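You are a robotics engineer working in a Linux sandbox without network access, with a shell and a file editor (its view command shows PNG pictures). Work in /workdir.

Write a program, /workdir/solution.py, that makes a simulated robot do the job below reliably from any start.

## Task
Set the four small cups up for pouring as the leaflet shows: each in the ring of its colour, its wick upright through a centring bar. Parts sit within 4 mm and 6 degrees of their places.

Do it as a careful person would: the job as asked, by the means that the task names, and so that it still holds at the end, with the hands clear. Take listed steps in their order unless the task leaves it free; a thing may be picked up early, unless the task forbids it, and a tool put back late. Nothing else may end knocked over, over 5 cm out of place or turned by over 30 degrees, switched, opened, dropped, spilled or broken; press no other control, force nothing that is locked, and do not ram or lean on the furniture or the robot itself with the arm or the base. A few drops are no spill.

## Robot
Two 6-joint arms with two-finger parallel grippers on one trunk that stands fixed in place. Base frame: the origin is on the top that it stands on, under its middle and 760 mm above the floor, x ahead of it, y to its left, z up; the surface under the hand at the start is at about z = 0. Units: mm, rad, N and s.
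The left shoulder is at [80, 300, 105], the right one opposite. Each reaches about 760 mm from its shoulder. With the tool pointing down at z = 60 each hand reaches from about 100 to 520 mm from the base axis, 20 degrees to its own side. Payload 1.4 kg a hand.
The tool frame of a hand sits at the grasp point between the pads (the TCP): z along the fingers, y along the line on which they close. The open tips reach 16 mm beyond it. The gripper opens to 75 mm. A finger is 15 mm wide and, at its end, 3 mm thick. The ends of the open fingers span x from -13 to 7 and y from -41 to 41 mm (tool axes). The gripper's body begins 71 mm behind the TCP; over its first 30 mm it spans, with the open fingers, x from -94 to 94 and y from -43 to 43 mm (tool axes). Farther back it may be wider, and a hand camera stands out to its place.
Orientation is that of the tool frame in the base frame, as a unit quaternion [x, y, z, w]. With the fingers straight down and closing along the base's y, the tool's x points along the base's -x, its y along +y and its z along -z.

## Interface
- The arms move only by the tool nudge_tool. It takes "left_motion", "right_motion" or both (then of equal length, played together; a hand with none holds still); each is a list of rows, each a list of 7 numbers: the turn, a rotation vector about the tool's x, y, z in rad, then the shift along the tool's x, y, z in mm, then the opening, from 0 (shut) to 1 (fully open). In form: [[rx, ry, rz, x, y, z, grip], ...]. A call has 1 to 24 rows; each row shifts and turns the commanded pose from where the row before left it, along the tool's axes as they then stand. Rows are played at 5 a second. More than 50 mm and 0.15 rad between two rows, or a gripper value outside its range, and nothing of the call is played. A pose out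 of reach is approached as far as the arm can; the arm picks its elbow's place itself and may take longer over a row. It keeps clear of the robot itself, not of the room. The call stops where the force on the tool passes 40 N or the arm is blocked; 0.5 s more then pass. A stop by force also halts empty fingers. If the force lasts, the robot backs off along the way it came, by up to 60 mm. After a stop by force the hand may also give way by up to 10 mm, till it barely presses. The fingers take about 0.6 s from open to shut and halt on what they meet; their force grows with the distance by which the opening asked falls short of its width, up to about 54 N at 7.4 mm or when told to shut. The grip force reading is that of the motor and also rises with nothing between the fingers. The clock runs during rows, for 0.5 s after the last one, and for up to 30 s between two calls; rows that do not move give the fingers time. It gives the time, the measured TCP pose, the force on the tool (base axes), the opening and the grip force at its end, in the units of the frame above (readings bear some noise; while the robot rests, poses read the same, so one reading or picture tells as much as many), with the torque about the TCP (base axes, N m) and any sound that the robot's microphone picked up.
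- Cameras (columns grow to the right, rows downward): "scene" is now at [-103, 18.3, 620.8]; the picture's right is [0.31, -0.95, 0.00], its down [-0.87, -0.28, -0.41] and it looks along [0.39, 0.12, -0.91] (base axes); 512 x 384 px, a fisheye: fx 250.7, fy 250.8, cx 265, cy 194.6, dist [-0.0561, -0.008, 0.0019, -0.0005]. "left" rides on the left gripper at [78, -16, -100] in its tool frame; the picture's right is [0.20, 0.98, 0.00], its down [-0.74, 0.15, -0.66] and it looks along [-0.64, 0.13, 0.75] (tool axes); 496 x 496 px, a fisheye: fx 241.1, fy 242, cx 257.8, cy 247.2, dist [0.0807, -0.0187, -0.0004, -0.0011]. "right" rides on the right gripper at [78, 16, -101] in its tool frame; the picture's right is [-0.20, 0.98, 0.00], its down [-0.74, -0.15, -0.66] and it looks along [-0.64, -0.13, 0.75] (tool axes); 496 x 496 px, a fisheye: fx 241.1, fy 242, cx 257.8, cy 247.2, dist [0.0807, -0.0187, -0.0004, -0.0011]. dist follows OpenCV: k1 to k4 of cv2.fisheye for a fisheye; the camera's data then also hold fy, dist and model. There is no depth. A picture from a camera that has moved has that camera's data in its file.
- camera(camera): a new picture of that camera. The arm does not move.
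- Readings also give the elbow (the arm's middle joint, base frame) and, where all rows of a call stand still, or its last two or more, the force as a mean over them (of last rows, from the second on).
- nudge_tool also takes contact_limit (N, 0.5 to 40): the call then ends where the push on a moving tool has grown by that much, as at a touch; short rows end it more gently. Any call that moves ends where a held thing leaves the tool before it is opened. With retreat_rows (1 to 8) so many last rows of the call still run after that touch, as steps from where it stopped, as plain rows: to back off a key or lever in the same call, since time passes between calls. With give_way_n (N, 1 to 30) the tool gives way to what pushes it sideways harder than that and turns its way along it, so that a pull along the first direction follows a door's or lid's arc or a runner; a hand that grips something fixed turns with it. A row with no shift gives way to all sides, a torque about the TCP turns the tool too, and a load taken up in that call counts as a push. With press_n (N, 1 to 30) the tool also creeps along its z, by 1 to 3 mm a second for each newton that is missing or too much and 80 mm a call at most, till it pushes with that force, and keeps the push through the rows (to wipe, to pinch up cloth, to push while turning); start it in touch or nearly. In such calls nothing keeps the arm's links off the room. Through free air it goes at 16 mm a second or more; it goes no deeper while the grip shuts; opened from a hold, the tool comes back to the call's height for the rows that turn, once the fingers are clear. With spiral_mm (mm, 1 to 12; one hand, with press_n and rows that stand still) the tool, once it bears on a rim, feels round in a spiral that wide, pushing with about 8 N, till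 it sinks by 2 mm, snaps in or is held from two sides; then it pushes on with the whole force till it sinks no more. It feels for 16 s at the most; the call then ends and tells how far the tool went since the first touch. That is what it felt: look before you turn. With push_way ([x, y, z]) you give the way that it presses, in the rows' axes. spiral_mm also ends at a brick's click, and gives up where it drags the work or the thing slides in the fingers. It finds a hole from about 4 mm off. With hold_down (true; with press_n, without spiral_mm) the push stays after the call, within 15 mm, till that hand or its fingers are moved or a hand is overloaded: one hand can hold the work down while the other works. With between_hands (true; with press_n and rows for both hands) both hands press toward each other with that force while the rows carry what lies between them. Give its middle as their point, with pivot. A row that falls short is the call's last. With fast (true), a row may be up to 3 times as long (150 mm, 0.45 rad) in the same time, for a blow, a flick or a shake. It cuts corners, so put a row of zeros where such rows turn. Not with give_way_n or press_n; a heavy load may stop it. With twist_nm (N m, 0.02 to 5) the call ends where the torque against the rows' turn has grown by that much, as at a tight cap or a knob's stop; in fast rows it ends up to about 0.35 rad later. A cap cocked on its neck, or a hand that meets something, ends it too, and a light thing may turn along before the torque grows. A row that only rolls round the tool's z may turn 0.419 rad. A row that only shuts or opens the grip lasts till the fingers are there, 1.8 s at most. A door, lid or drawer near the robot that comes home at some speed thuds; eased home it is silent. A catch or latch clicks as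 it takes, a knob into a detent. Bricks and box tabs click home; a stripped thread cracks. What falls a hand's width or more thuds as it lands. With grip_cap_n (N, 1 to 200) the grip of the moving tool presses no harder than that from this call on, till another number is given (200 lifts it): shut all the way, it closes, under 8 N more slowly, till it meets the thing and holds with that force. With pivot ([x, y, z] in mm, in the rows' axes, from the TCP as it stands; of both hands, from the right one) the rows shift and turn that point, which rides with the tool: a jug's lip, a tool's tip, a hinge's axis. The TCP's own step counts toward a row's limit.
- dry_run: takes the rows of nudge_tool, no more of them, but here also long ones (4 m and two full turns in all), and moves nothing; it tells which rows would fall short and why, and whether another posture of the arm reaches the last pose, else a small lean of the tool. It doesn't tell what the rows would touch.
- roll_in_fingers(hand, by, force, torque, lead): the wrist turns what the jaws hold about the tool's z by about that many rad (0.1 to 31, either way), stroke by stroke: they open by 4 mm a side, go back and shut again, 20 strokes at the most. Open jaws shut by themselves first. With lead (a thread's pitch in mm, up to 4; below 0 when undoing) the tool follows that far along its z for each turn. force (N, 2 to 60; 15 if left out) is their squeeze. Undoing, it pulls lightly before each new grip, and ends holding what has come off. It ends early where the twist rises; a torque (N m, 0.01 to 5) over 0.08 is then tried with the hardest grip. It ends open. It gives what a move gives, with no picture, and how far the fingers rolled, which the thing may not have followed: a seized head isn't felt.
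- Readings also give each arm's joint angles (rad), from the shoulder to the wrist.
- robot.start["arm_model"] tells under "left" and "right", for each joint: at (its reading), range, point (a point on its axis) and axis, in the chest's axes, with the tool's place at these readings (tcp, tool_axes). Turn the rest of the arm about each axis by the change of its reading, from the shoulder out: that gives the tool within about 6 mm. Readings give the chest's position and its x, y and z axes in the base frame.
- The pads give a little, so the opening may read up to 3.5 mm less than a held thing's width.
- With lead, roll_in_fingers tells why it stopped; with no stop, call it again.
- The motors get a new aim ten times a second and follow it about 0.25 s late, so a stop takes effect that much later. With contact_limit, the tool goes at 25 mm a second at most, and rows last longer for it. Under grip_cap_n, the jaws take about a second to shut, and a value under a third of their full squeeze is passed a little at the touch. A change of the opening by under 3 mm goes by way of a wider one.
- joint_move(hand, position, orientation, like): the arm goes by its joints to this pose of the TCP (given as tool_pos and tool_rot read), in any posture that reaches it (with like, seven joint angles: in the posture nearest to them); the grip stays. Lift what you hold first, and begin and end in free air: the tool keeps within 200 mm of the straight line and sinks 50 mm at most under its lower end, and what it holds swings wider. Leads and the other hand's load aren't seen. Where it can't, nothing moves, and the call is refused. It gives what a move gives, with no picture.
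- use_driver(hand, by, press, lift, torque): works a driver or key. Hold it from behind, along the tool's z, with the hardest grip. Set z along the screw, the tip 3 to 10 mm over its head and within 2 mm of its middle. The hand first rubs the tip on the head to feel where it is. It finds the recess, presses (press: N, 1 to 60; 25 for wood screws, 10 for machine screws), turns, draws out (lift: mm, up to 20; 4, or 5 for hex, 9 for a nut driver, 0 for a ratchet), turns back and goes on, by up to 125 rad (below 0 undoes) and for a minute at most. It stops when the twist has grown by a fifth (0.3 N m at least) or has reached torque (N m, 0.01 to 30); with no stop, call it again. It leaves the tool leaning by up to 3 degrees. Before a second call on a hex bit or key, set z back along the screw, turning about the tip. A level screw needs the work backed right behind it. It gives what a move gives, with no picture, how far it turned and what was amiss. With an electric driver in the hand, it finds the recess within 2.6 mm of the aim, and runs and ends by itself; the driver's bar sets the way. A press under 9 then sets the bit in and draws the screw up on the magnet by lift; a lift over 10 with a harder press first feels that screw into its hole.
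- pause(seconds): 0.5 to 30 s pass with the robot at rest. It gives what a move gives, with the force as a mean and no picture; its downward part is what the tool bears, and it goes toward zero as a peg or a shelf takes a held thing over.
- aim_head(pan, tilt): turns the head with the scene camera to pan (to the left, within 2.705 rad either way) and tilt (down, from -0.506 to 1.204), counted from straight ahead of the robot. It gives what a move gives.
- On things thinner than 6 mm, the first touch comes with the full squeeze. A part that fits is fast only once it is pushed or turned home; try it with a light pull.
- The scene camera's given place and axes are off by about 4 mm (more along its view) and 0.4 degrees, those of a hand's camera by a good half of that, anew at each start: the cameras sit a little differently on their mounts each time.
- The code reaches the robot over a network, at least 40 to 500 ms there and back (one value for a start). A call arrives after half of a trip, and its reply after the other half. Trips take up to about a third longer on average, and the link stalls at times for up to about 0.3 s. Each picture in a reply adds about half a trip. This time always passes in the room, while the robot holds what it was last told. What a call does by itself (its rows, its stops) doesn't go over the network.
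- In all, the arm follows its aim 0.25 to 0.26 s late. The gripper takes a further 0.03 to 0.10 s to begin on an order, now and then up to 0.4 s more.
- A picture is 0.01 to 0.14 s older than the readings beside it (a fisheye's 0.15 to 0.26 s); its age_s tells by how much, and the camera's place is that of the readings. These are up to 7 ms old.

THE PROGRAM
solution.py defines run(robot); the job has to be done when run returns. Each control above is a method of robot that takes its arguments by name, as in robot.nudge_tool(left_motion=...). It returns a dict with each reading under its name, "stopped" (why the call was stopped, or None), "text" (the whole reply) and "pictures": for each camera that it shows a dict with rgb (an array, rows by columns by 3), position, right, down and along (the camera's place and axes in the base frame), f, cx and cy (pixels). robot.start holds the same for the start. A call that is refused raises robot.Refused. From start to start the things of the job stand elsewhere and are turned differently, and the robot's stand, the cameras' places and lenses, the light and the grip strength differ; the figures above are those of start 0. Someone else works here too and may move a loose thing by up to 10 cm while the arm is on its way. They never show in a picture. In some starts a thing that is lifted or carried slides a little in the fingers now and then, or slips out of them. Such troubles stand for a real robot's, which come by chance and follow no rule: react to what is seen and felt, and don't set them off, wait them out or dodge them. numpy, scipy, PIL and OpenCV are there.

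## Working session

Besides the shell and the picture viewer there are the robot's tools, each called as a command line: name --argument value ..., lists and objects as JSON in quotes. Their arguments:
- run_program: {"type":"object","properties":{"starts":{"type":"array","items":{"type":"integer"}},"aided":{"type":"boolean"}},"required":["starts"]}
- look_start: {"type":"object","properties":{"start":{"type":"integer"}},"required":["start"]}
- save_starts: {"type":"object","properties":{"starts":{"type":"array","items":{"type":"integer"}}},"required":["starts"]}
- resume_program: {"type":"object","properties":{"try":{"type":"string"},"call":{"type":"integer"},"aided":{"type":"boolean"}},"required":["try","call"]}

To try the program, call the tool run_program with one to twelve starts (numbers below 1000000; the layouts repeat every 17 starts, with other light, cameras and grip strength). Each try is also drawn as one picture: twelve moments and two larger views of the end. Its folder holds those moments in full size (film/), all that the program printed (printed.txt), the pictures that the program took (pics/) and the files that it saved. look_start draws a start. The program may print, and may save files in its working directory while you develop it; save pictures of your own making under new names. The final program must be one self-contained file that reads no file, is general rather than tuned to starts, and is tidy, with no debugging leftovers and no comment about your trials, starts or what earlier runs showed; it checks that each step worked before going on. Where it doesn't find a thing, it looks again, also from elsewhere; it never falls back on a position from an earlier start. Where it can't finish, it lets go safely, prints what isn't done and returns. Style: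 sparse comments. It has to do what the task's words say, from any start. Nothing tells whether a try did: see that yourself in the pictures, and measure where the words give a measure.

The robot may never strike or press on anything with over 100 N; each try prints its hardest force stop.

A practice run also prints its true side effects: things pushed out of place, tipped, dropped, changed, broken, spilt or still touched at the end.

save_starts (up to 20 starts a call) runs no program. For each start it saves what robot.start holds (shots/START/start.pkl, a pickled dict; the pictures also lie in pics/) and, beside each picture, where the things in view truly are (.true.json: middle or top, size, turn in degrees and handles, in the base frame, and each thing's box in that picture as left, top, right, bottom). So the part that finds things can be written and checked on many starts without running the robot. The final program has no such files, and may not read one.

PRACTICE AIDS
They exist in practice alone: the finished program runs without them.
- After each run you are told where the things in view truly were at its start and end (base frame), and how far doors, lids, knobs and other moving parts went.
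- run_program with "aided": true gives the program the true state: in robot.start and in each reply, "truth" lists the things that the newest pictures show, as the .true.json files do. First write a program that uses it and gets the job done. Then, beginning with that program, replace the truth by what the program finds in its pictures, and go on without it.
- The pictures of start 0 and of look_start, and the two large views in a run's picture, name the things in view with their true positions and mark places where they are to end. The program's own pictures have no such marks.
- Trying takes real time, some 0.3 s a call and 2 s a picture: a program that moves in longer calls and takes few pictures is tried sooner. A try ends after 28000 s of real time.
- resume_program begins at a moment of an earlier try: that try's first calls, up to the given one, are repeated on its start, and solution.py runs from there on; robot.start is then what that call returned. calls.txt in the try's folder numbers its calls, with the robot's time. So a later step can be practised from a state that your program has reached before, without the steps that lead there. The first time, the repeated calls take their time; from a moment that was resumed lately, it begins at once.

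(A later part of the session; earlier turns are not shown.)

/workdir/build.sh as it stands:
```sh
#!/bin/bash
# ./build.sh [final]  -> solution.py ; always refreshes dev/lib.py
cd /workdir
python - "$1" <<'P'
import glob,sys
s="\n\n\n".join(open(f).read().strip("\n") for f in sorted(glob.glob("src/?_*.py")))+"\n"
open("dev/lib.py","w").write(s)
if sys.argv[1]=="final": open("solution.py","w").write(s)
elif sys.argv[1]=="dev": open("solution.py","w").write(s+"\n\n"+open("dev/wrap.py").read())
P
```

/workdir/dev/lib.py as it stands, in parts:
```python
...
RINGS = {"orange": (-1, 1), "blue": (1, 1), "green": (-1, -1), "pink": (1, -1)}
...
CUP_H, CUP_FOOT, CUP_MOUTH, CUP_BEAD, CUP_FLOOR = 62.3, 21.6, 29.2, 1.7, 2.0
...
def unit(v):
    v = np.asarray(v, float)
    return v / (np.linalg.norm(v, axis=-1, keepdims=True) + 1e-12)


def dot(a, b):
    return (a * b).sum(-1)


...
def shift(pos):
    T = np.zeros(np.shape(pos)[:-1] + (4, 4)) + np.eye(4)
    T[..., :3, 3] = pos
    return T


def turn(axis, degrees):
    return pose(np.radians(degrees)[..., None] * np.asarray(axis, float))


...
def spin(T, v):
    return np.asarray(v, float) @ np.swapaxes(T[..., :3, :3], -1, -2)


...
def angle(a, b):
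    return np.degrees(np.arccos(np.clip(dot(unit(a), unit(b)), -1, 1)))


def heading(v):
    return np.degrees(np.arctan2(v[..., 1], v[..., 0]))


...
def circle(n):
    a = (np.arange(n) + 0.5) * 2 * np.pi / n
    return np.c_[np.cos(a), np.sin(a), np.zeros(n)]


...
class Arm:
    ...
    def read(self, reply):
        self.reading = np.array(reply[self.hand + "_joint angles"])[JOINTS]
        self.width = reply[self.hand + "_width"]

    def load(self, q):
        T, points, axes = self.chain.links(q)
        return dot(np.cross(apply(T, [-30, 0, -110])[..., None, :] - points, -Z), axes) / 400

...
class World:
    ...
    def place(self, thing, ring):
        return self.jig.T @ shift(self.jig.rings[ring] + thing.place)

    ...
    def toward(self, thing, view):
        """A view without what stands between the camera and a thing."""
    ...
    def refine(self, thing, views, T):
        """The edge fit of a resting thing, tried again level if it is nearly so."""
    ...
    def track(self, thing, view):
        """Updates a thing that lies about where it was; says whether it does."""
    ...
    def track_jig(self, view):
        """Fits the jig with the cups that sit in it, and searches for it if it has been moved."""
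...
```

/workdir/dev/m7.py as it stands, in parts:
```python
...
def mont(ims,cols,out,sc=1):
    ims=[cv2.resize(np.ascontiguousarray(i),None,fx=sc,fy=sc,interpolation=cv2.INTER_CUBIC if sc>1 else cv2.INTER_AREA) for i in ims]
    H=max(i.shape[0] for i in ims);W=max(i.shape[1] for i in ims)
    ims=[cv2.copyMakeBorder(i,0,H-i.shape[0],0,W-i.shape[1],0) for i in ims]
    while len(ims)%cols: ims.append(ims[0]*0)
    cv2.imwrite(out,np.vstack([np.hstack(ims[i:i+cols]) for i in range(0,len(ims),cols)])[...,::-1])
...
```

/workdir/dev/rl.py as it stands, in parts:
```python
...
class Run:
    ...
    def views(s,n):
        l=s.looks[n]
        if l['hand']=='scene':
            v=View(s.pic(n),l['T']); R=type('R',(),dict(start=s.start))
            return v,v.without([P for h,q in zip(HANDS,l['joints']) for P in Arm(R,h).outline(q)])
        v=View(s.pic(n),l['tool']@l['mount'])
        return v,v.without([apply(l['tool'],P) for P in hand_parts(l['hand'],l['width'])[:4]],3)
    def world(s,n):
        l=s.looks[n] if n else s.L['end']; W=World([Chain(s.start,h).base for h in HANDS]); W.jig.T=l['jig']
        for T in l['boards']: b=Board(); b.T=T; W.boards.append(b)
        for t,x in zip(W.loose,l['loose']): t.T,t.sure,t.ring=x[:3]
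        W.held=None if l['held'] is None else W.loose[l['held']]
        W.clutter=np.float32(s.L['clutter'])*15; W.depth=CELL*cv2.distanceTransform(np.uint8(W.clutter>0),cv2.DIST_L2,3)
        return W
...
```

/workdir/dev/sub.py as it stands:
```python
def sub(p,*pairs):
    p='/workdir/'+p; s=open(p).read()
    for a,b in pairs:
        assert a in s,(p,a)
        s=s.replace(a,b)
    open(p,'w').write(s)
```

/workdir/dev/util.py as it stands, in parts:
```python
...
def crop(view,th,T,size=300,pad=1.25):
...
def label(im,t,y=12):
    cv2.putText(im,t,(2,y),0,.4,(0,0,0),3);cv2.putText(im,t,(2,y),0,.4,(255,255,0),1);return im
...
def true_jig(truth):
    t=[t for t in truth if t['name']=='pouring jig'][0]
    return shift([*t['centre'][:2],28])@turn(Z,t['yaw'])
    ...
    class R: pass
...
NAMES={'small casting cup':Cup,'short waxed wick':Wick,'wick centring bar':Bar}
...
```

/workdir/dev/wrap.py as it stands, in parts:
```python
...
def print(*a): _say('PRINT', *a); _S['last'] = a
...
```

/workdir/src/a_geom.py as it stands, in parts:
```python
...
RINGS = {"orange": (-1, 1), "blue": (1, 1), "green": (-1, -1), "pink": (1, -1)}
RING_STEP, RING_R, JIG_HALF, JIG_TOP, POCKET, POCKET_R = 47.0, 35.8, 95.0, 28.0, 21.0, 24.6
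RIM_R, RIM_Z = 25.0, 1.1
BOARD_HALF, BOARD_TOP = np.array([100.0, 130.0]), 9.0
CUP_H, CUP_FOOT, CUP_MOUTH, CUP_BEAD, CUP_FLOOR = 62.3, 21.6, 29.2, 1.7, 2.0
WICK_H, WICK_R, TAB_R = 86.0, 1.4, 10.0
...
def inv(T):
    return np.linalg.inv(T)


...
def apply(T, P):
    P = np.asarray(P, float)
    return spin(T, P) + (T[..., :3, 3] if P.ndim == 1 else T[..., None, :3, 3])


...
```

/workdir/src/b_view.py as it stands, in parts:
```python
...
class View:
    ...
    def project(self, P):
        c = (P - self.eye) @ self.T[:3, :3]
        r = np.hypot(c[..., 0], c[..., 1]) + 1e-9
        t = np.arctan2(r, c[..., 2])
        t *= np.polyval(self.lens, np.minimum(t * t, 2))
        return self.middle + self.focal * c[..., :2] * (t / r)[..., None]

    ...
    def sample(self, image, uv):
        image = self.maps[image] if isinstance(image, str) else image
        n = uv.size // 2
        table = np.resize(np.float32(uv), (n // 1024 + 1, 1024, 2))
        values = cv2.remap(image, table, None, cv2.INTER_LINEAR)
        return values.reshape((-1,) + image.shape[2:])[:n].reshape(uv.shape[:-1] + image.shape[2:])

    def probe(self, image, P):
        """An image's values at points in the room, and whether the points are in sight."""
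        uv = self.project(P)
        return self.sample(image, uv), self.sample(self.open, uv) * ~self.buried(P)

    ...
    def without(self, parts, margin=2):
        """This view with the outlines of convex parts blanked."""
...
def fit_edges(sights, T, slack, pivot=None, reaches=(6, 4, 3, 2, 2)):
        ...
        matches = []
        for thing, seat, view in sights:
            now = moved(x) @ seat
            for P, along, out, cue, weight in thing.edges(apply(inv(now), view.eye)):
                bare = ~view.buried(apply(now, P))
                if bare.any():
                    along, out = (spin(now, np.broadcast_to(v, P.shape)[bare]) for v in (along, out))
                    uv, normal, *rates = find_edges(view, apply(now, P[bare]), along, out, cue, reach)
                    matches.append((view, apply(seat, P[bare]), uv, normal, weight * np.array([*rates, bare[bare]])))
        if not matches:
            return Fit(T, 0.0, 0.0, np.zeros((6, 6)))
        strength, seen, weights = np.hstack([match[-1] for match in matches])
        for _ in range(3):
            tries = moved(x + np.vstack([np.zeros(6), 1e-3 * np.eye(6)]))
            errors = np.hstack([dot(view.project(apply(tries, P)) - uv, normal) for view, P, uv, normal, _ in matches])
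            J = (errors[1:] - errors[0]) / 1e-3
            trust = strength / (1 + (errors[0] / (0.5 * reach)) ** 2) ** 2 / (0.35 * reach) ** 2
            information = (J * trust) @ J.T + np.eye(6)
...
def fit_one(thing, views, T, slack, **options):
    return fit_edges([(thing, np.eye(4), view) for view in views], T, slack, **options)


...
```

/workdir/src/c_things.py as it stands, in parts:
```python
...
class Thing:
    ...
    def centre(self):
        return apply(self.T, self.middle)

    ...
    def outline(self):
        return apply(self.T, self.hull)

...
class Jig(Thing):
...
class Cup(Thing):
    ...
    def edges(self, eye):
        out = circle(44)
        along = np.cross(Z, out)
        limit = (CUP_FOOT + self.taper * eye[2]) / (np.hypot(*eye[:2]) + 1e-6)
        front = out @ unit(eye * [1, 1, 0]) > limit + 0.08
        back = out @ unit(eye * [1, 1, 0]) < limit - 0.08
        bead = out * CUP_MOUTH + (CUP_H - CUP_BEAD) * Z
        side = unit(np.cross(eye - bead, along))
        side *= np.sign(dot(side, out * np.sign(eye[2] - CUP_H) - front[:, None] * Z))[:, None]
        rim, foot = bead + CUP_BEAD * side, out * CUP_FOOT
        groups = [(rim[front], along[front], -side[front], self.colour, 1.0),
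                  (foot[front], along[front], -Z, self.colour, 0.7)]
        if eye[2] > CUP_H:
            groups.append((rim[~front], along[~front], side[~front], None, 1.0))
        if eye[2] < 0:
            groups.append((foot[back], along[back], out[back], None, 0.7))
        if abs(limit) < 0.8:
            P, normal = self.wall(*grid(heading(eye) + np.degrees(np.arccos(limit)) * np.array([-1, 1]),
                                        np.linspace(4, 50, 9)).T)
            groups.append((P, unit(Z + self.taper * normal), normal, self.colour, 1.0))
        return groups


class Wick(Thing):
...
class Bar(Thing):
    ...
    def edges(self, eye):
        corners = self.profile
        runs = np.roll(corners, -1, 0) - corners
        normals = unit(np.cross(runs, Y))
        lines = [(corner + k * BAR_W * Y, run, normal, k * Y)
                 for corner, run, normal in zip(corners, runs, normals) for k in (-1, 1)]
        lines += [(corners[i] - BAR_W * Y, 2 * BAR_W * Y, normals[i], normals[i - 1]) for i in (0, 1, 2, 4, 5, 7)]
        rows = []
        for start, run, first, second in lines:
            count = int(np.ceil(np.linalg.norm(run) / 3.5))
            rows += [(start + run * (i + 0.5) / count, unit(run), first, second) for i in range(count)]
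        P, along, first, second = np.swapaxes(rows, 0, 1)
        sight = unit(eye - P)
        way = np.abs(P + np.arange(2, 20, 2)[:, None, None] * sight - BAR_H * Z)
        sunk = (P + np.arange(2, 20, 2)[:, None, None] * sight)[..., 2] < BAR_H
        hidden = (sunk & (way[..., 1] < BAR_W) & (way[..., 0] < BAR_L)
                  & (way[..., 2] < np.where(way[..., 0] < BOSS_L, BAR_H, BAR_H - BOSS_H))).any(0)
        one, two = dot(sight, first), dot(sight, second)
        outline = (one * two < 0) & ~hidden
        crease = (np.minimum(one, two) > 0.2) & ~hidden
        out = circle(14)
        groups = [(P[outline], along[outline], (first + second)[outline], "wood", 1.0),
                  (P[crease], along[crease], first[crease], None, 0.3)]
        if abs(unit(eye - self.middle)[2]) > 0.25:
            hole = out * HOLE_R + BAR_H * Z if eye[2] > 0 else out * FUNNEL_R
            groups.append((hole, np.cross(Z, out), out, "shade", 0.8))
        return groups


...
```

```bash
cd /workdir && sed -i 's/RING_STEP, RING_R, JIG_HALF, JIG_TOP, POCKET, POCKET_R = 47.0, 35.8, 95.0, 28.0, 21.0, 24.6/RING_STEP, RING_R, JIG_HALF, JIG_TOP, POCKET, POCKET_R = 47.0, 35.8, 95.0, 28.0, 18.0, 24.6/; s/62.3, 21.6, 29.2, 1.7, 2.0/62.3, 21.6, 29.2, 1.7, 4.0/' src/a_geom.py && ./build.sh dev && cd dev && cat > x1.py <<'E'
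from rl import *
r=Run('012_start5'); ims=[]
for n in (100,107,114,245,278,314):
    W=r.world(n); whole,v=r.views(n); W.track_jig(v); t=W.cups[1]; t.T=W.place(t,'blue'); vv=W.toward(t,v)
    f=W.refine(t,[vv],t.T); ims.append(label(crop(vv,t,f.T,400,1.6),f'{n} {f.support:.2f} {apply(inv(W.place(t,"blue")),f.T[:3,3])}'))
mont(ims,3,'m.png',1)
E
rm -f m.png; python x1.py
```

```text
(no output)
```

View /workdir/dev/m.png

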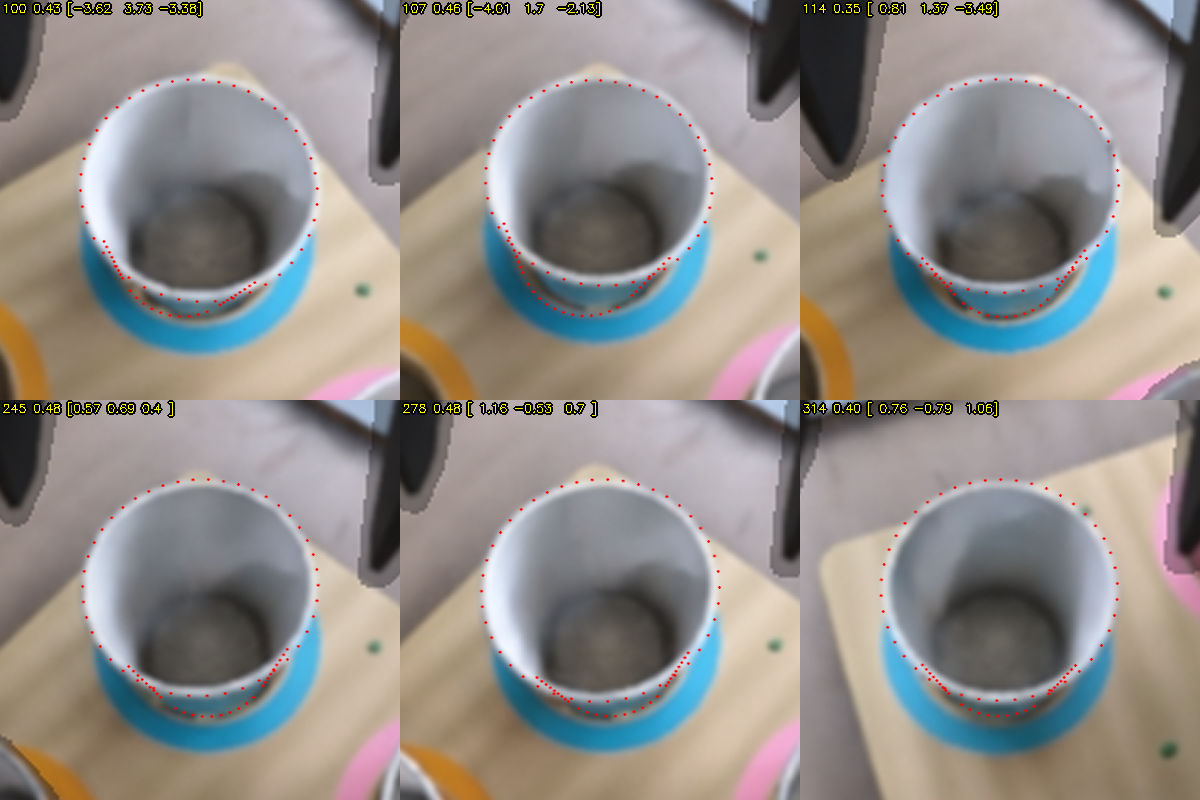

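```bash
cd /workdir/dev && cat > onjig.py <<'E'
"""tracking of things that sit on the jig, against truth. usage: onjig.py kind runs..."""
from rl import *
from multiprocessing import Pool
def true_T(x,th):
    return shift(np.array(x['centre'],float))@turn(Z,x['yaw'])@shift(-(th.middle if not isinstance(th,Bar) else 5.5*Z))
def scenes(name,step=1):
    r=Run(name)
    for n,l in list(r.looks.items())[::step]:
        if l['hand']=='scene' or n<40 or not l['truth'] or not any(t['name']=='pouring jig' for t in l['truth']): continue
        W=r.world(n)
        eye=(l['tool']@l['mount'])[:3,3]
        if np.linalg.norm(eye-W.jig.centre)>330: continue
        TJ=true_jig(l['truth']); refs=[]
        for x in l['truth']:
            K=NAMES.get(x['name'])
            if not K or x['tilt']>4: continue
            c=apply(inv(TJ),np.array(x['centre'],float))
            ring=min(RINGS,key=lambda k:np.linalg.norm(Jig.rings[k][:2]-c[:2]))
            if np.linalg.norm(Jig.rings[ring][:2]-c[:2])>9 or abs(x['centre'][2]-{Cup:41,Wick:57,Bar:75}[K])>1: continue
            L=[t for t in W.loose if type(t) is K and t.T is not None and t is not W.held and (K is not Cup or t.colour==ring)]
            if not L: continue
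            th=min(L,key=lambda t:np.linalg.norm(t.centre-W.place(t,ring)[:3,3]-t.middle))
            if np.linalg.norm(th.centre-W.place(th,ring)[:3,3]-th.middle)>25: continue
            th.T=W.place(th,ring); th.ring=ring; th.sure=True; refs.append((th,ring,inv(TJ)@true_T(x,th)))
        if not refs: continue
        whole,v=r.views(n)
        if W.held: v=v.without([apply(l['tool']@l['seat'],W.held.hull)],3)
        if not W.track_jig(v): print(name,n,'jig lost'); continue
        yield r,n,W,v,refs
def job(a):
    kind,name=a; out=[]
    for r,n,W,v,refs in scenes(name):
        for th,ring,T in refs:
            if type(th).__name__!=kind or np.linalg.norm(th.centre-v.eye)>290: continue
            vv=W.toward(th,v); T0=th.T
            if vv.probe('pale',th.outline[th.outline[:,2]>th.centre[2]])[1].mean()<0.7: continue
            fits=[]; rf=W.refine; W.refine=lambda *a:fits.append(rf(*a)) or fits[-1]
            ok=W.track(th,v); del W.refine; f=max(fits,key=lambda f:f.support)
            F=inv(W.jig.T)@(th.T if ok else f.T); e=apply(F,th.middle)-apply(T,th.middle); th.T=T0
            out.append((name,n,ring,ok,f.support,f.seen,e,angle(F[:3,2],Z),angle(v.eye-th.centre,Z),(heading(F[:3,0])-heading(T[:3,0])+90)%180-90,W.jig.T@F))
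    return out
if __name__=='__main__':
    kind=sys.argv[1]; names=[os.path.basename(d) for p in sys.argv[2:] for d in sorted(glob.glob('/workdir/runs/'+p))]
    res=Pool(2).map(job,[(kind,n) for n in names],1); pickle.dump(res,open('onjig.pkl','wb'))
    for name,o in zip(names,res):
        if not o: continue
        s=np.array([x[4] for x in o]); e=np.array([x[6] for x in o]); d=np.linalg.norm(e[:,:2],axis=1); t=np.array([x[7] for x in o])
        print(f'{name:13s} n{len(o):3d} fail {sum(not x[3] for x in o):2d} sup {np.percentile(s,[0,10,50])} xy {np.percentile(d,[50,90,100])} z {np.percentile(e[:,2],[0,50,100])} tilt {np.percentile(t,[90,100])}')
E
time python onjig.py Cup '011*' '012*'; time python onjig.py Wick '012*'; python onjig.py Bar '012*'
```

```text
011_start0 138 jig lost
011_start0 144 jig lost
011_start0 411 jig lost
011_start0 423 jig lost
011_start12 275 jig lost
011_start12 317 jig lost
011_start12 323 jig lost
011_start12 326 jig lost
011_start12 338 jig lost
011_start12 370 jig lost
011_start12 384 jig lost
012_start1 318 jig lost
012_start1 320 jig lost
012_start5 163 jig lost
012_start5 165 jig lost
012_start5 171 jig lost
012_start5 193 jig lost
012_start5 205 jig lost
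012_start5 208 jig lost
012_start5 210 jig lost
012_start5 216 jig lost
012_start5 248 jig lost
012_start5 292 jig lost
012_start5 296 jig lost
012_start5 298 jig lost
011_start1 249 jig lost
011_start1 337 jig lost
011_start1 339 jig lost
011_start1 344 jig lost
011_start1 571 jig lost
011_start1 585 jig lost
011_start1 587 jig lost
011_start1 593 jig lost
011_start1 800 jig lost
011_start8 388 jig lost
011_start8 573 jig lost
011_start8 575 jig lost
011_start8 586 jig lost
011_start8 588 jig lost
011_start8 589 jig lost
011_start8 591 jig lost
011_start8 593 jig lost
011_start8 594 jig lost
011_start8 599 jig lost
011_start8 601 jig lost
011_start8 603 jig lost
011_start8 605 jig lost
011_start8 616 jig lost
011_start8 623 jig lost
011_start8 624 jig lost
011_start8 629 jig lost
011_start8 631 jig lost
011_start8 633 jig lost
011_start8 644 jig lost
011_start8 651 jig lost
011_start8 652 jig lost
012_start12 100 jig lost
012_start12 102 jig lost
012_start12 112 jig lost
012_start12 283 jig lost
012_start12 285 jig lost
012_start12 293 jig lost
012_start8 102 jig lost
012_start8 104 jig lost
012_start8 110 jig lost
012_start8 256 jig lost
011_start0    n 58 fail  4 sup [0.33 0.5  0.66] xy [1.39 5.26 7.1 ] z [-8.34 -1.68 -0.24] tilt [1.13 7.17]
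011_start1    n 82 fail  0 sup [0.48 0.59 0.69] xy [1.39 2.92 8.08] z [-2.32 -0.97  0.44] tilt [0.96 1.22]
011_start12   n 21 fail  1 sup [0.37 0.54 0.66] xy [0.63 1.71 3.8 ] z [-2.19 -0.59  0.03] tilt [0.95 1.15]
011_start8    n  9 fail  0 sup [0.66 0.68 0.72] xy [2.29 4.52 5.  ] z [-1.9  -1.28 -1.04] tilt [0.45 0.52]
012_start1    n122 fail  0 sup [0.48 0.59 0.67] xy [1.29 2.41 3.07] z [-1.88 -0.71  1.45] tilt [0.78 0.98]
012_start12   n 67 fail  6 sup [0.28 0.45 0.63] xy [1.24 1.98 4.3 ] z [-1.97 -0.98  2.34] tilt [0.66 5.17]
012_start5    n122 fail  9 sup [0.33 0.45 0.58] xy [ 1.47  3.16 12.59] z [-5.84 -0.76  1.46] tilt [1.31 6.23]
012_start8    n 99 fail  0 sup [0.5  0.59 0.69] xy [1.24 2.33 2.94] z [-2.73 -1.18 -0.12] tilt [0.72 1.28]
012_start12 100 jig lost
012_start12 102 jig lost
012_start12 112 jig lost
012_start12 283 jig lost
012_start12 285 jig lost
012_start12 293 jig lost
012_start5 163 jig lost
012_start5 165 jig lost
012_start5 171 jig lost
012_start5 193 jig lost
012_start5 205 jig lost
012_start5 208 jig lost
012_start5 210 jig lost
012_start5 216 jig lost
012_start5 248 jig lost
012_start5 292 jig lost
012_start5 296 jig lost
012_start5 298 jig lost
012_start1 318 jig lost
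012_start1 320 jig lost
012_start8 102 jig lost
012_start8 104 jig lost
012_start8 110 jig lost
012_start8 256 jig lost
012_start1    n 49 fail  9 sup [0.35 0.4  0.58] xy [ 0.83  3.57 14.02] z [-4.91  0.18  1.55] tilt [0.94 5.4 ]
012_start12   n 31 fail  2 sup [0.34 0.51 0.63] xy [1.56 3.17 5.55] z [-0.41  0.11  1.01] tilt [0.87 4.7 ]
012_start8    n 34 fail  2 sup [0.41 0.47 0.61] xy [1.53 5.19 8.11] z [-5.8   0.15  0.57] tilt [1.17 5.27]
012_start12   n 14 fail  4 sup [0.1  0.22 0.48] xy [ 2.51  5.77 17.36] z [-3.21 -1.91  3.15] tilt [0.86 8.78]
real	2m11.574s
user	4m5.683s
sys	0m5.485s

real	0m41.582s
user	1m14.791s
sys	0m1.253s
```

```bash
cd /workdir/dev && sed -i "s/if not W.track_jig(v): print(name,n,'jig lost'); continue/if not W.track_jig(v): continue/" onjig.py && cat > worst.py <<'E'
from rl import *
res=[x for o in pickle.load(open('onjig.pkl','rb')) for x in o]; kind=sys.argv[1]; N=int(sys.argv[2]) if len(sys.argv)>2 else 15
res.sort(key=lambda x:-(np.linalg.norm(x[6])+5*(not x[3]))); ims=[]; R={}
for name,n,ring,ok,s,seen,e,t,el,dy,T in res[:N]:
    r=R.setdefault(name,None) or Run(name); R[name]=r; th=dict(Cup=Cup(ring),Wick=Wick(),Bar=Bar())[kind]
    W=r.world(n); l=r.looks[n]; v=r.views(n)[1]
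    if W.held: v=v.without([apply(l['tool']@l['seat'],W.held.hull)],3)
    ims.append(label(label(crop(v,th,T,300,1.4),f'{name[4:]} {n} s{s:.2f} el{el:.0f} t{t:.0f}'),f'{np.round(e,1)}',26))
mont(ims,5,'m.png',1)
E
rm -f m.png; python worst.py Bar 14
```

```text
(no output)
```

View /workdir/dev/m.png

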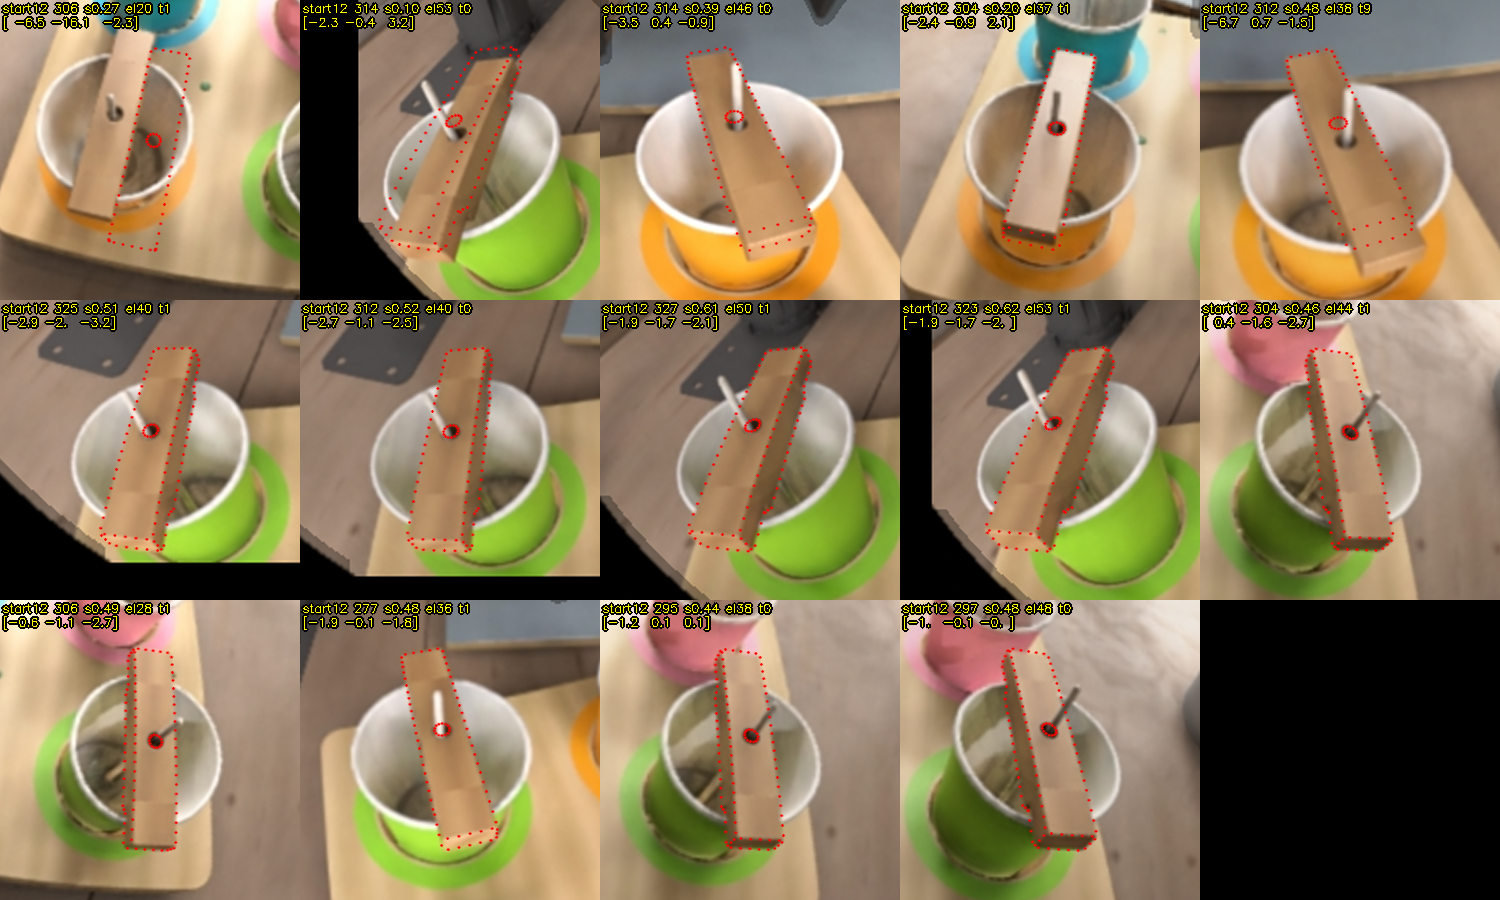

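```bash
cd /workdir/dev && python onjig.py Wick '012*' >/dev/null; rm -f m.png; python worst.py Wick 15; grep "feel" ../runs/012_start1/trace.txt | sed -n '/^\[22[79]\|^\[23[13]/p' | cut -c1-220
```

```text
[227   446]    feel True sup 0.66 0.60 0.62 0.64 w 2.0 seat [ 9.3 -0.7 79.1] z [ -8.4   0.3 -99.6] at [ 278.5 -349.2   80.7] tilt 1 yaw -83 | err [-0.5 -1.2 -2.3] true tilt 0 yaw -90.0
[229   450]    feel True sup 0.68 0.76 0.79 0.72 w 2.0 seat [ 2.9 -2.1 96. ] z [  9.8   4.2 -99.4] at [228.9 -73.3 160.8] tilt 20 yaw -26 | err [  0.9   4.7 -17.2] true tilt 8 yaw -35.0
[231   455]    feel True sup 0.57 0.57 0.58 0.58 w 2.0 seat [ 1.4 -2.2 96.7] z [ 14.    4.1 -98.9] at [231.9 -73.9 178.6] tilt 12 yaw -130 | err [ -1.1   7.1 -15.4] true tilt 19 yaw -132.0
[233   457]    feel True sup 0.44 0.50 0.46 0.35 w 2.0 seat [ 0.6 -0.9 96.1] z [ 11.9   2.9 -99.2] at [225.1 -83.8 126.2] tilt 2 yaw -131 | err [ -3.9   4.2 -15.8] true tilt 13 yaw -133.0
```

View /workdir/dev/m.png

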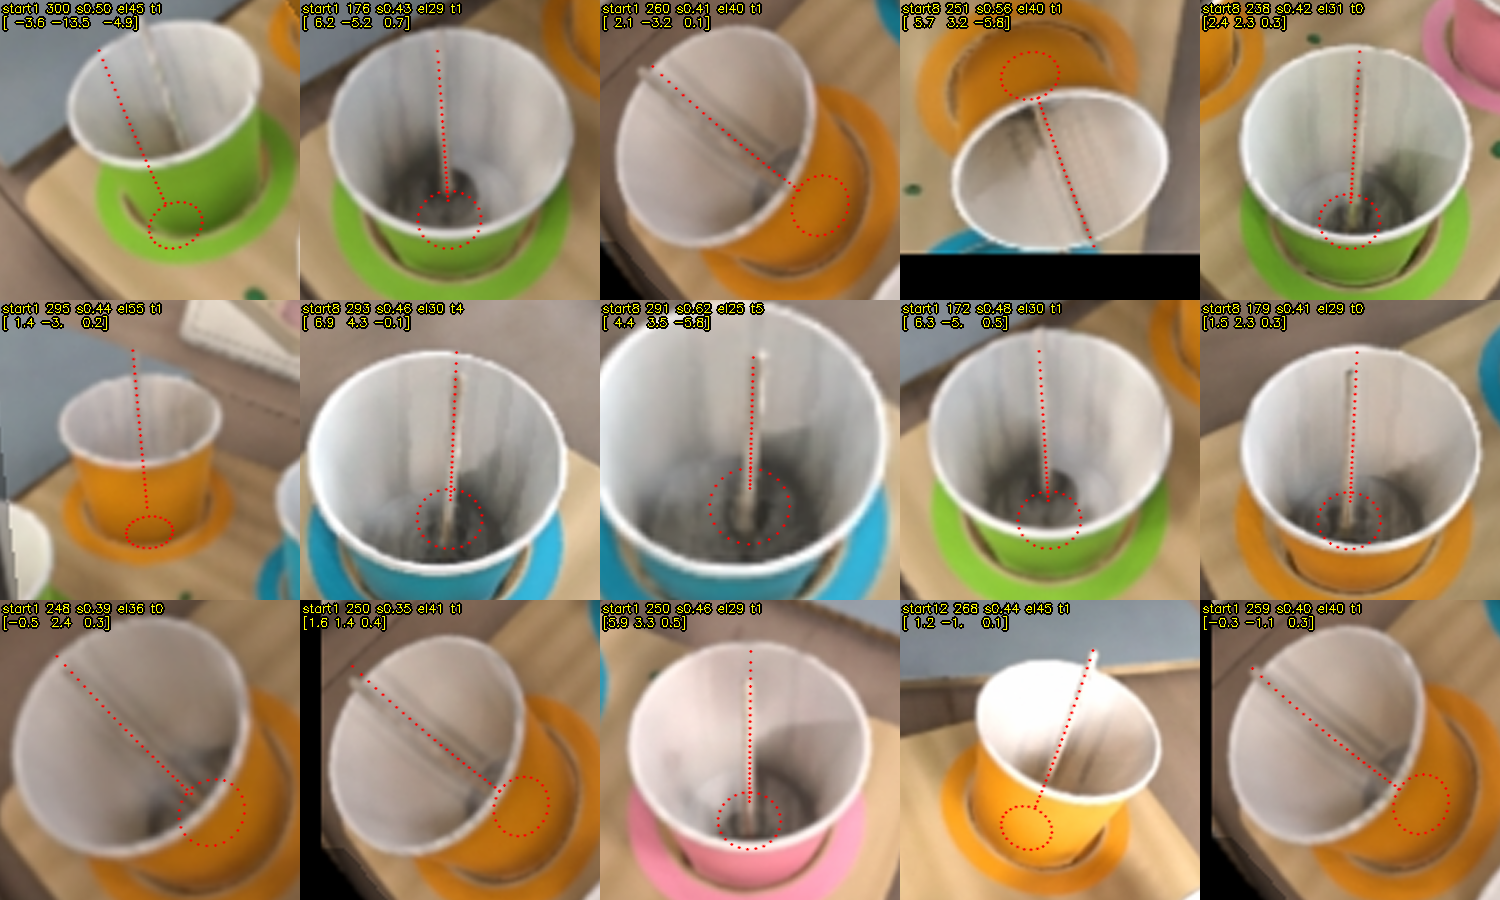

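```bash
cd /workdir && cat > dev/e1.py <<'E'
from sub import sub
sub('src/b_view.py',
("""                    matches.append((view, apply(seat, P[bare]), uv, normal, weight * np.array([*rates, bare[bare]])))
""","""                    weights = weight * np.linalg.norm(np.cross(along, unit(apply(now, P[bare]) - view.eye)), axis=1)
                    matches.append((view, apply(seat, P[bare]), uv, normal, weights * np.array([*rates, bare[bare]])))
"""))
sub('src/c_things.py',
("""            groups.append((rim[~front], along[~front], side[~front], None, 1.0))
""","""            groups += [(rim[~front], along[~front], -side[~front], "shade", 1.0),
                       (bead - CUP_BEAD * side, along, side, "shade", 0.5)]
"""),
("""        groups = [(P[outline], along[outline], (first + second)[outline], "wood", 1.0),
                  (P[crease], along[crease], first[crease], None, 0.3)]
""","""        groups = [(P[outline], along[outline], (first + second)[outline], cue, weight) for cue, weight in (("wood", 0.3), (None, 0.7))]
        groups.append((P[crease], along[crease], first[crease], None, 0.3))
"""))
E
python -c "import sys; sys.path.insert(0,'dev'); exec(open('dev/e1.py').read())" && ./build.sh dev && cd dev && python onjig.py Cup '011_start0' '011_start12' '012*'; python onjig.py Bar '012_start12'
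```

```text
011_start0    n 58 fail 11 sup [0.33 0.39 0.5 ] xy [1.91 4.4  6.99] z [-6.23 -2.03  0.11] tilt [5.77 6.93]
011_start12   n 20 fail  7 sup [0.36 0.4  0.53] xy [0.56 0.87 1.26] z [-1.2  -0.38  0.71] tilt [0.81 0.89]
012_start1    n122 fail  2 sup [0.43 0.5  0.54] xy [1.21 2.17 3.14] z [-1.8  -0.52  0.95] tilt [0.96 1.24]
012_start12   n 62 fail 21 sup [0.27 0.31 0.5 ] xy [1.01 1.7  6.73] z [-1.99 -0.65  4.55] tilt [0.57 5.56]
012_start5    n104 fail 38 sup [0.3  0.34 0.46] xy [1.08 2.38 5.34] z [-4.66 -0.49  2.85] tilt [1.27 1.56]
012_start8    n 99 fail  0 sup [0.45 0.49 0.54] xy [1.32 2.37 2.92] z [-2.63 -1.22 -0.07] tilt [0.77 1.24]
012_start12   n 11 fail  0 sup [0.52 0.53 0.59] xy [1.27 2.6  2.88] z [-2.74 -1.71 -0.72] tilt [0.88 1.03]
```

```bash
cd /workdir/dev && free -g | head -2 && cat > cupbench.py <<'E'
from onjig import *
def mk(name):
    out=[]
    for r,n,W,v,refs in scenes(name,3):
        for th,ring,T in refs:
            if not isinstance(th,Cup) or np.linalg.norm(th.centre-v.eye)>290: continue
            vv=W.toward(th,v)
            if vv.probe('pale',th.outline[th.outline[:,2]>th.centre[2]])[1].mean()<0.7: continue
            vv.maps={k:vv.maps[k] for k in (ring,'shade')}
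            out.append((name,n,ring,vv,W.jig.T,T))
    return out[:30]
if __name__=='__main__':
    names=[os.path.basename(d) for p in ('011*','012*') for d in sorted(glob.glob('/workdir/runs/'+p))]
    C=[x for o in Pool(2).map(mk,names,1) for x in o]; print(len(C)); pickle.dump(C,open('/tmp/cups.pkl','wb'))
E
python cupbench.py; cat > x2.py <<'E'
from rl import *
C=pickle.load(open('/tmp/cups.pkl','rb')); ims=[]
# unwrap the rim: brightness across the bead, all round
for name,n,ring,v,J,T in C[::max(1,len(C)//16)][:16]:
    cup=Cup(ring); F=fit_one(cup,[v],J@T,np.array([3,3,1.5,.5,.5,1])).T
    eye=apply(inv(F),v.eye); F=F@turn(Z,heading(eye)); eye=apply(inv(F),v.eye)
    out=circle(300); along=np.cross(Z,out); bead=out*CUP_MOUTH+(CUP_H-CUP_BEAD)*Z
    side=unit(np.cross(eye-bead,along)); side*=np.sign(dot(side,out))[:,None]
    P=bead[None]+np.arange(7,-7.01,-.125)[:,None,None]*side[None]
    im=np.uint8(v.sample(v.rgb,v.project(apply(F,P))).clip(0,255))
    for d in (-CUP_BEAD,CUP_BEAD): im[int(round((7-d)*8)),::10]=(255,0,0)
    ims.append(label(im,f'{name[4:]} {n} el{angle(eye,Z):.0f}'))
mont(ims,4,'m.png',1.1)
E
rm -f m.png; python x2.py
```

```text
               total        used        free      shared  buff/cache   available
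Mem:               3           0           3           0           0           3
169
```

View /workdir/dev/m.png

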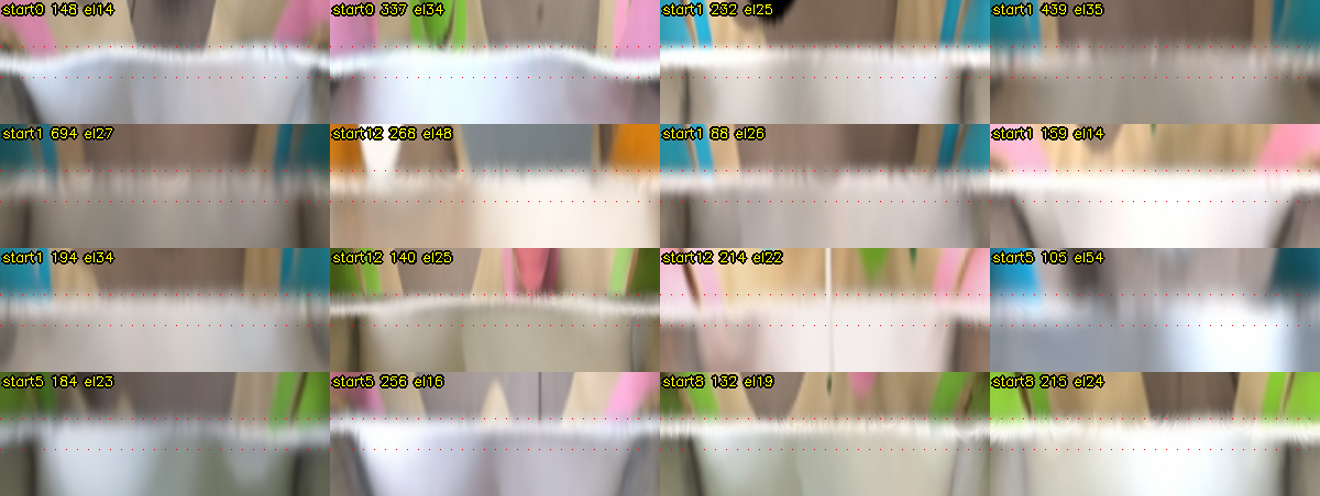

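```bash
cd /workdir && cat > dev/e1.py <<'E'
from sub import sub
sub('src/c_things.py',
("""            groups += [(rim[~front], along[~front], -side[~front], "shade", 1.0),
                       (bead - CUP_BEAD * side, along, side, "shade", 0.5)]
""","""            groups.append((rim[~front], along[~front], side[~front], None, 1.0))
"""))
E
python -c "import sys; sys.path.insert(0,'dev'); exec(open('dev/e1.py').read())" && ./build.sh dev && cd dev && cat > x3.py <<'E'
from rl import *
C=[c for c in pickle.load(open('/tmp/cups.pkl','rb')) if c[0]!='011_start0'][::2]
def ev(H,M,B,Fo):
    lib.CUP_H,lib.CUP_MOUTH,lib.CUP_BEAD,lib.CUP_FOOT=H,M,B,Fo; Cup.taper=(M-Fo)/H
    S=[];E=[]
    for name,n,ring,v,J,T in C:
        cup=Cup(ring); P=J@shift(Jig.rings[ring]-18*Z); f=fit_one(cup,[v],P,np.array([6,6,1.5,.5,.5,5]),reaches=(4,3,2,2))
        e=apply(inv(P),apply(f.T,50*Z))-50*Z; w=unit((v.eye-P[:3,3])*[1,1,0])
        S.append(f.support); E.append([spin(P,e)@w,np.linalg.norm(e[:2]),e[2]])
    print(H,M,B,Fo,'sup',np.percentile(S,[0,10,50]),round(np.mean(S),3),'toward/xy/z',np.median(E,0),flush=True)
for p in [(62.3,29.2,1.7,21.6),(62.3,29.2,1.1,21.6),(62.3,29.6,1.1,21.6),(62.3,28.8,1.1,21.6),(62,29.2,1.1,21.6),(62,29.4,1.1,21.),(62,29.4,1.1,22),(62,29.4,1.3,21.6),(62,29.6,.8,21.6),(61.5,29.4,1.1,21.6)]: ev(*p)
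E
python x3.py; rm -f m.png; python rl.py 011_start0 148 337
```

```text
62.3 29.2 1.7 21.6 sup [0.5  0.6  0.72] 0.71 toward/xy/z [-1.06  1.18 -1.19]
62.3 29.2 1.1 21.6 sup [0.44 0.58 0.72] 0.701 toward/xy/z [0.7  0.86 0.79]
62.3 29.6 1.1 21.6 sup [0.49 0.58 0.72] 0.707 toward/xy/z [-0.31  0.61 -0.65]
62.3 28.8 1.1 21.6 sup [0.42 0.55 0.69] 0.676 toward/xy/z [1.65 1.72 2.14]
62 29.2 1.1 21.6 sup [0.47 0.58 0.72] 0.699 toward/xy/z [0.56 0.89 0.97]
62 29.4 1.1 21.0 sup [0.51 0.59 0.73] 0.716 toward/xy/z [0.15 0.68 0.3 ]
62 29.4 1.1 22 sup [0.5  0.58 0.71] 0.7 toward/xy/z [0.13 0.69 0.25]
62 29.4 1.3 21.6 sup [0.48 0.59 0.72] 0.709 toward/xy/z [-0.42  0.7  -0.41]
62 29.6 0.8 21.6 sup [0.43 0.58 0.72] 0.702 toward/xy/z [0.52 0.85 0.46]
61.5 29.4 1.1 21.6 sup [0.47 0.58 0.72] 0.704 toward/xy/z [0.01 0.68 0.59]
```

View /workdir/dev/m.png

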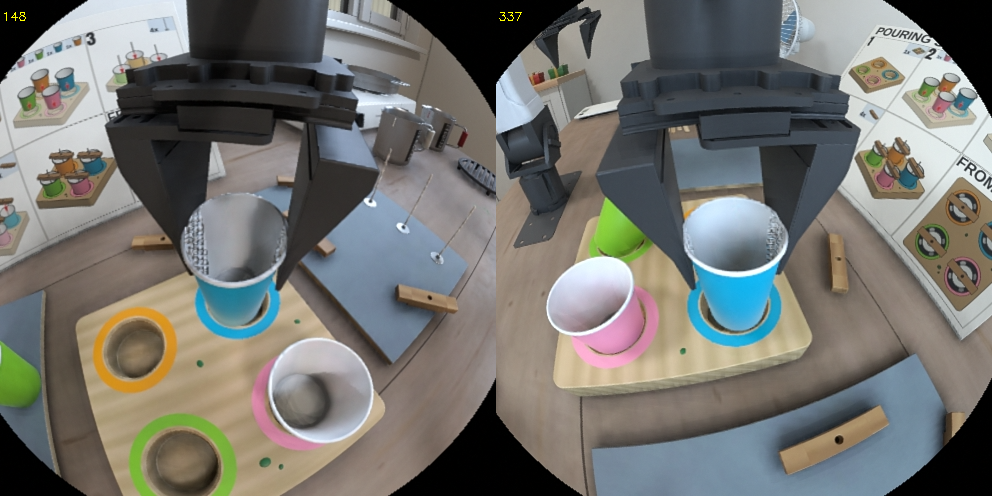

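```bash
cd /workdir && for r in 011_start0 012_start12 012_start5 012_start1 012_start8; do echo == $r; grep -E "FETCH.*cup|grip 0|feel.*w [345]" runs/$r/trace.txt | awk -F'[][ ]+' '$2<150' | sed -E 's/ +/ /g' | sed -E 's/(FETCH [a-z]+ cup).*(left|right) (c[0-9.]+ \[[^]]*\] lean [0-9]+).*/\1 \2 \3/; s/feel.* (w [0-9.]+) .*/\1/; s/^\[ ?([0-9]+) +[0-9]+\] */\1:/' | tr '\n' ' ' | sed 's/[0-9]*:FETCH/\n&/g'; echo; done; tail -5 runs/011_start0/printed.txt; grep -n "cap" runs/011_start0/solution.py | head
```

```text
== 011_start0

46:FETCH pink cup left c7.2 [494.3 364.8 41.9] lean 35 58:grip 0 w 50.1 f 3.1 60:w 50.4 63:w 46.6 65:w 46.6 
70:FETCH pink cup left c2.4 [356.4 411.6 36.9] lean 45 80:grip 0 w 48.0 f 3.2 82:w 48.0 85:w 48.0 87:w 48.0 
101:FETCH pink cup right c1.0 [229.4 26.5 56.7] lean 24 113:grip 0 w 44.4 f 13.4 115:w 41.5 117:w 41.5 119:w 41.5 121:w 41.5 123:w 41.5 
132:FETCH blue cup left c0.2 [203.1 383.9 56.3] lean 1 142:grip 0 w 45.7 f 5.6 144:w 45.7 146:w 45.7 148:w 45.7 
== 012_start12

46:FETCH pink cup left c0.1 [394.7 390.2 56. ] lean 0 56:grip 0 w 46.2 f 4.1 58:w 46.2 60:w 46.2 62:w 46.2 
68:FETCH blue cup left c0.3 [209.5 471.3 48.5] lean 10 80:grip 0 w 47.2 f 3.6 82:w 47.2 85:w 47.2 87:w 47.2 
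98:FETCH green cup left c0.3 [402.1 281. 48.9] lean 6 110:grip 0 w 47.0 f 3.6 112:w 47.0 114:w 47.0 116:w 47.0 
126:FETCH orange cup left c0.2 [239.1 298.3 56.5] lean 1 134:grip 0 w 47.1 f 4.1 136:w 47.0 138:w 43.6 140:w 43.6 
== 012_start5

45:FETCH pink cup left c0.4 [361.5 452.3 55.1] lean 5 58:grip 0 w 48.2 f 2.9 60:w 48.2 62:w 48.2 64:w 48.2 
73:FETCH blue cup left c0.2 [260.8 283.2 55.7] lean 7 84:grip 0 w 48.1 f 2.3 86:w 46.9 88:w 47.1 90:w 47.1 
105:FETCH blue cup left c0.2 [277. 74.9 56.5] lean 8 
110:FETCH blue cup left c0.1 [275.9 74.8 58.8] lean 8 
119:FETCH green cup left c0.6 [143.3 382.9 49.5] lean 5 128:grip 0 w 45.6 f 2.5 130:w 45.6 132:w 45.6 134:w 45.4 
143:FETCH green cup left c0.2 [160.3 204. 74.9] lean 8 
== 012_start1

41:FETCH pink cup left c0.2 [413.6 272.7 55.6] lean 8 53:grip 0 w 45.6 f 4.4 55:w 45.6 57:w 45.6 59:w 45.6 
66:FETCH blue cup left c0.2 [259.3 253.6 55.5] lean 8 73:grip 0 w 45.4 f 4.9 75:w 45.5 77:w 45.5 79:w 45.5 
88:FETCH green cup left c0.3 [391.9 155.1 49. ] lean 14 98:grip 0 w 46.9 f 3.1 100:w 46.9 102:w 46.9 104:w 46.9 
115:FETCH orange cup left c0.3 [204.8 142.8 54.5] lean 0 123:grip 0 w 48.3 f 2.6 125:w 48.0 127:w 48.0 129:w 48.0 130:w 48.0 132:w 48.0 134:w 48.0 136:w 48.0 
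== 012_start8

50:FETCH pink cup left c0.1 [400.6 451.2 55.8] lean 0 60:grip 0 w 47.1 f 3.6 62:w 47.1 64:w 47.1 66:w 47.1 
76:FETCH blue cup left c0.2 [165.9 449.8 58.5] lean 0 84:grip 0 w 46.1 f 4.5 86:w 46.1 88:w 46.1 90:w 46.1 
100:FETCH green cup left c0.3 [394.7 356.8 51.7] lean 8 108:grip 0 w 49.7 f 2.8 110:w 49.7 112:w 49.7 114:w 47.2 
120:FETCH orange cup left c0.4 [294.3 320.1 56.7] lean 0 128:grip 0 w 48.2 f 2.9 130:w 48.7 132:w 48.7 134:w 48.7 
not in place: orange cup, green cup, pink cup, wick, wick, wick, wick, bar, bar, bar, bar
1439:        arm.grip(*[0] * 7, grip_cap_n=thing.force)
```

```bash
cd /workdir/dev && cat > x4.py <<'E'
from rl import *
for d in sorted(glob.glob('/workdir/runs/01[12]*')):
    r=Run(os.path.basename(d)); o=[]
    for i,(name,k,rep) in enumerate(r.calls):
        if name=='nudge_tool' and k.get('grip_cap_n')==3.5:
            h='left' if 'left_motion' in k else 'right'
            o.append(f"{i+1}{h[0]} {rep[h+'_width']:.0f}/{r.calls[min(i+2,len(r.calls)-1)][2][h+'_width']:.0f} f{rep[h+'_gripper_force']:.1f}")
    print(d[-10:],' | '.join(o))
r=Run('011_start0')
for i in range(109,116):
    name,k,rep=r.calls[i]; print(i+1,name,{a:(len(b),b[-1][-1]) if isinstance(b,list) else b for a,b in k.items()},rep['time_s'],rep['right_width'],rep['right_gripper_force'],rep['right_ft_force'])
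print(r.calls[112][2]['text'][:600])
E
python x4.py; rm -f m.png; python rl.py 011_start0 107 109 115
```

```text
011_start0 
011_start1 
11_start12 
011_start4 
011_start5 
011_start8 Traceback (most recent call last):
  File "/workdir/dev/x4.py", line 7, in <module>
    o.append(f"{i+1}{h[0]} {rep[h+'_width']:.0f}/{r.calls[min(i+2,len(r.calls)-1)][2][h+'_width']:.0f} f{rep[h+'_gripper_force']:.1f}")
                                                  ~~~~~~~~~~~~~~~~~~~~~~~~~~~~~~~~~~~^^^^^^^^^^^^
KeyError: 'left_width'
```

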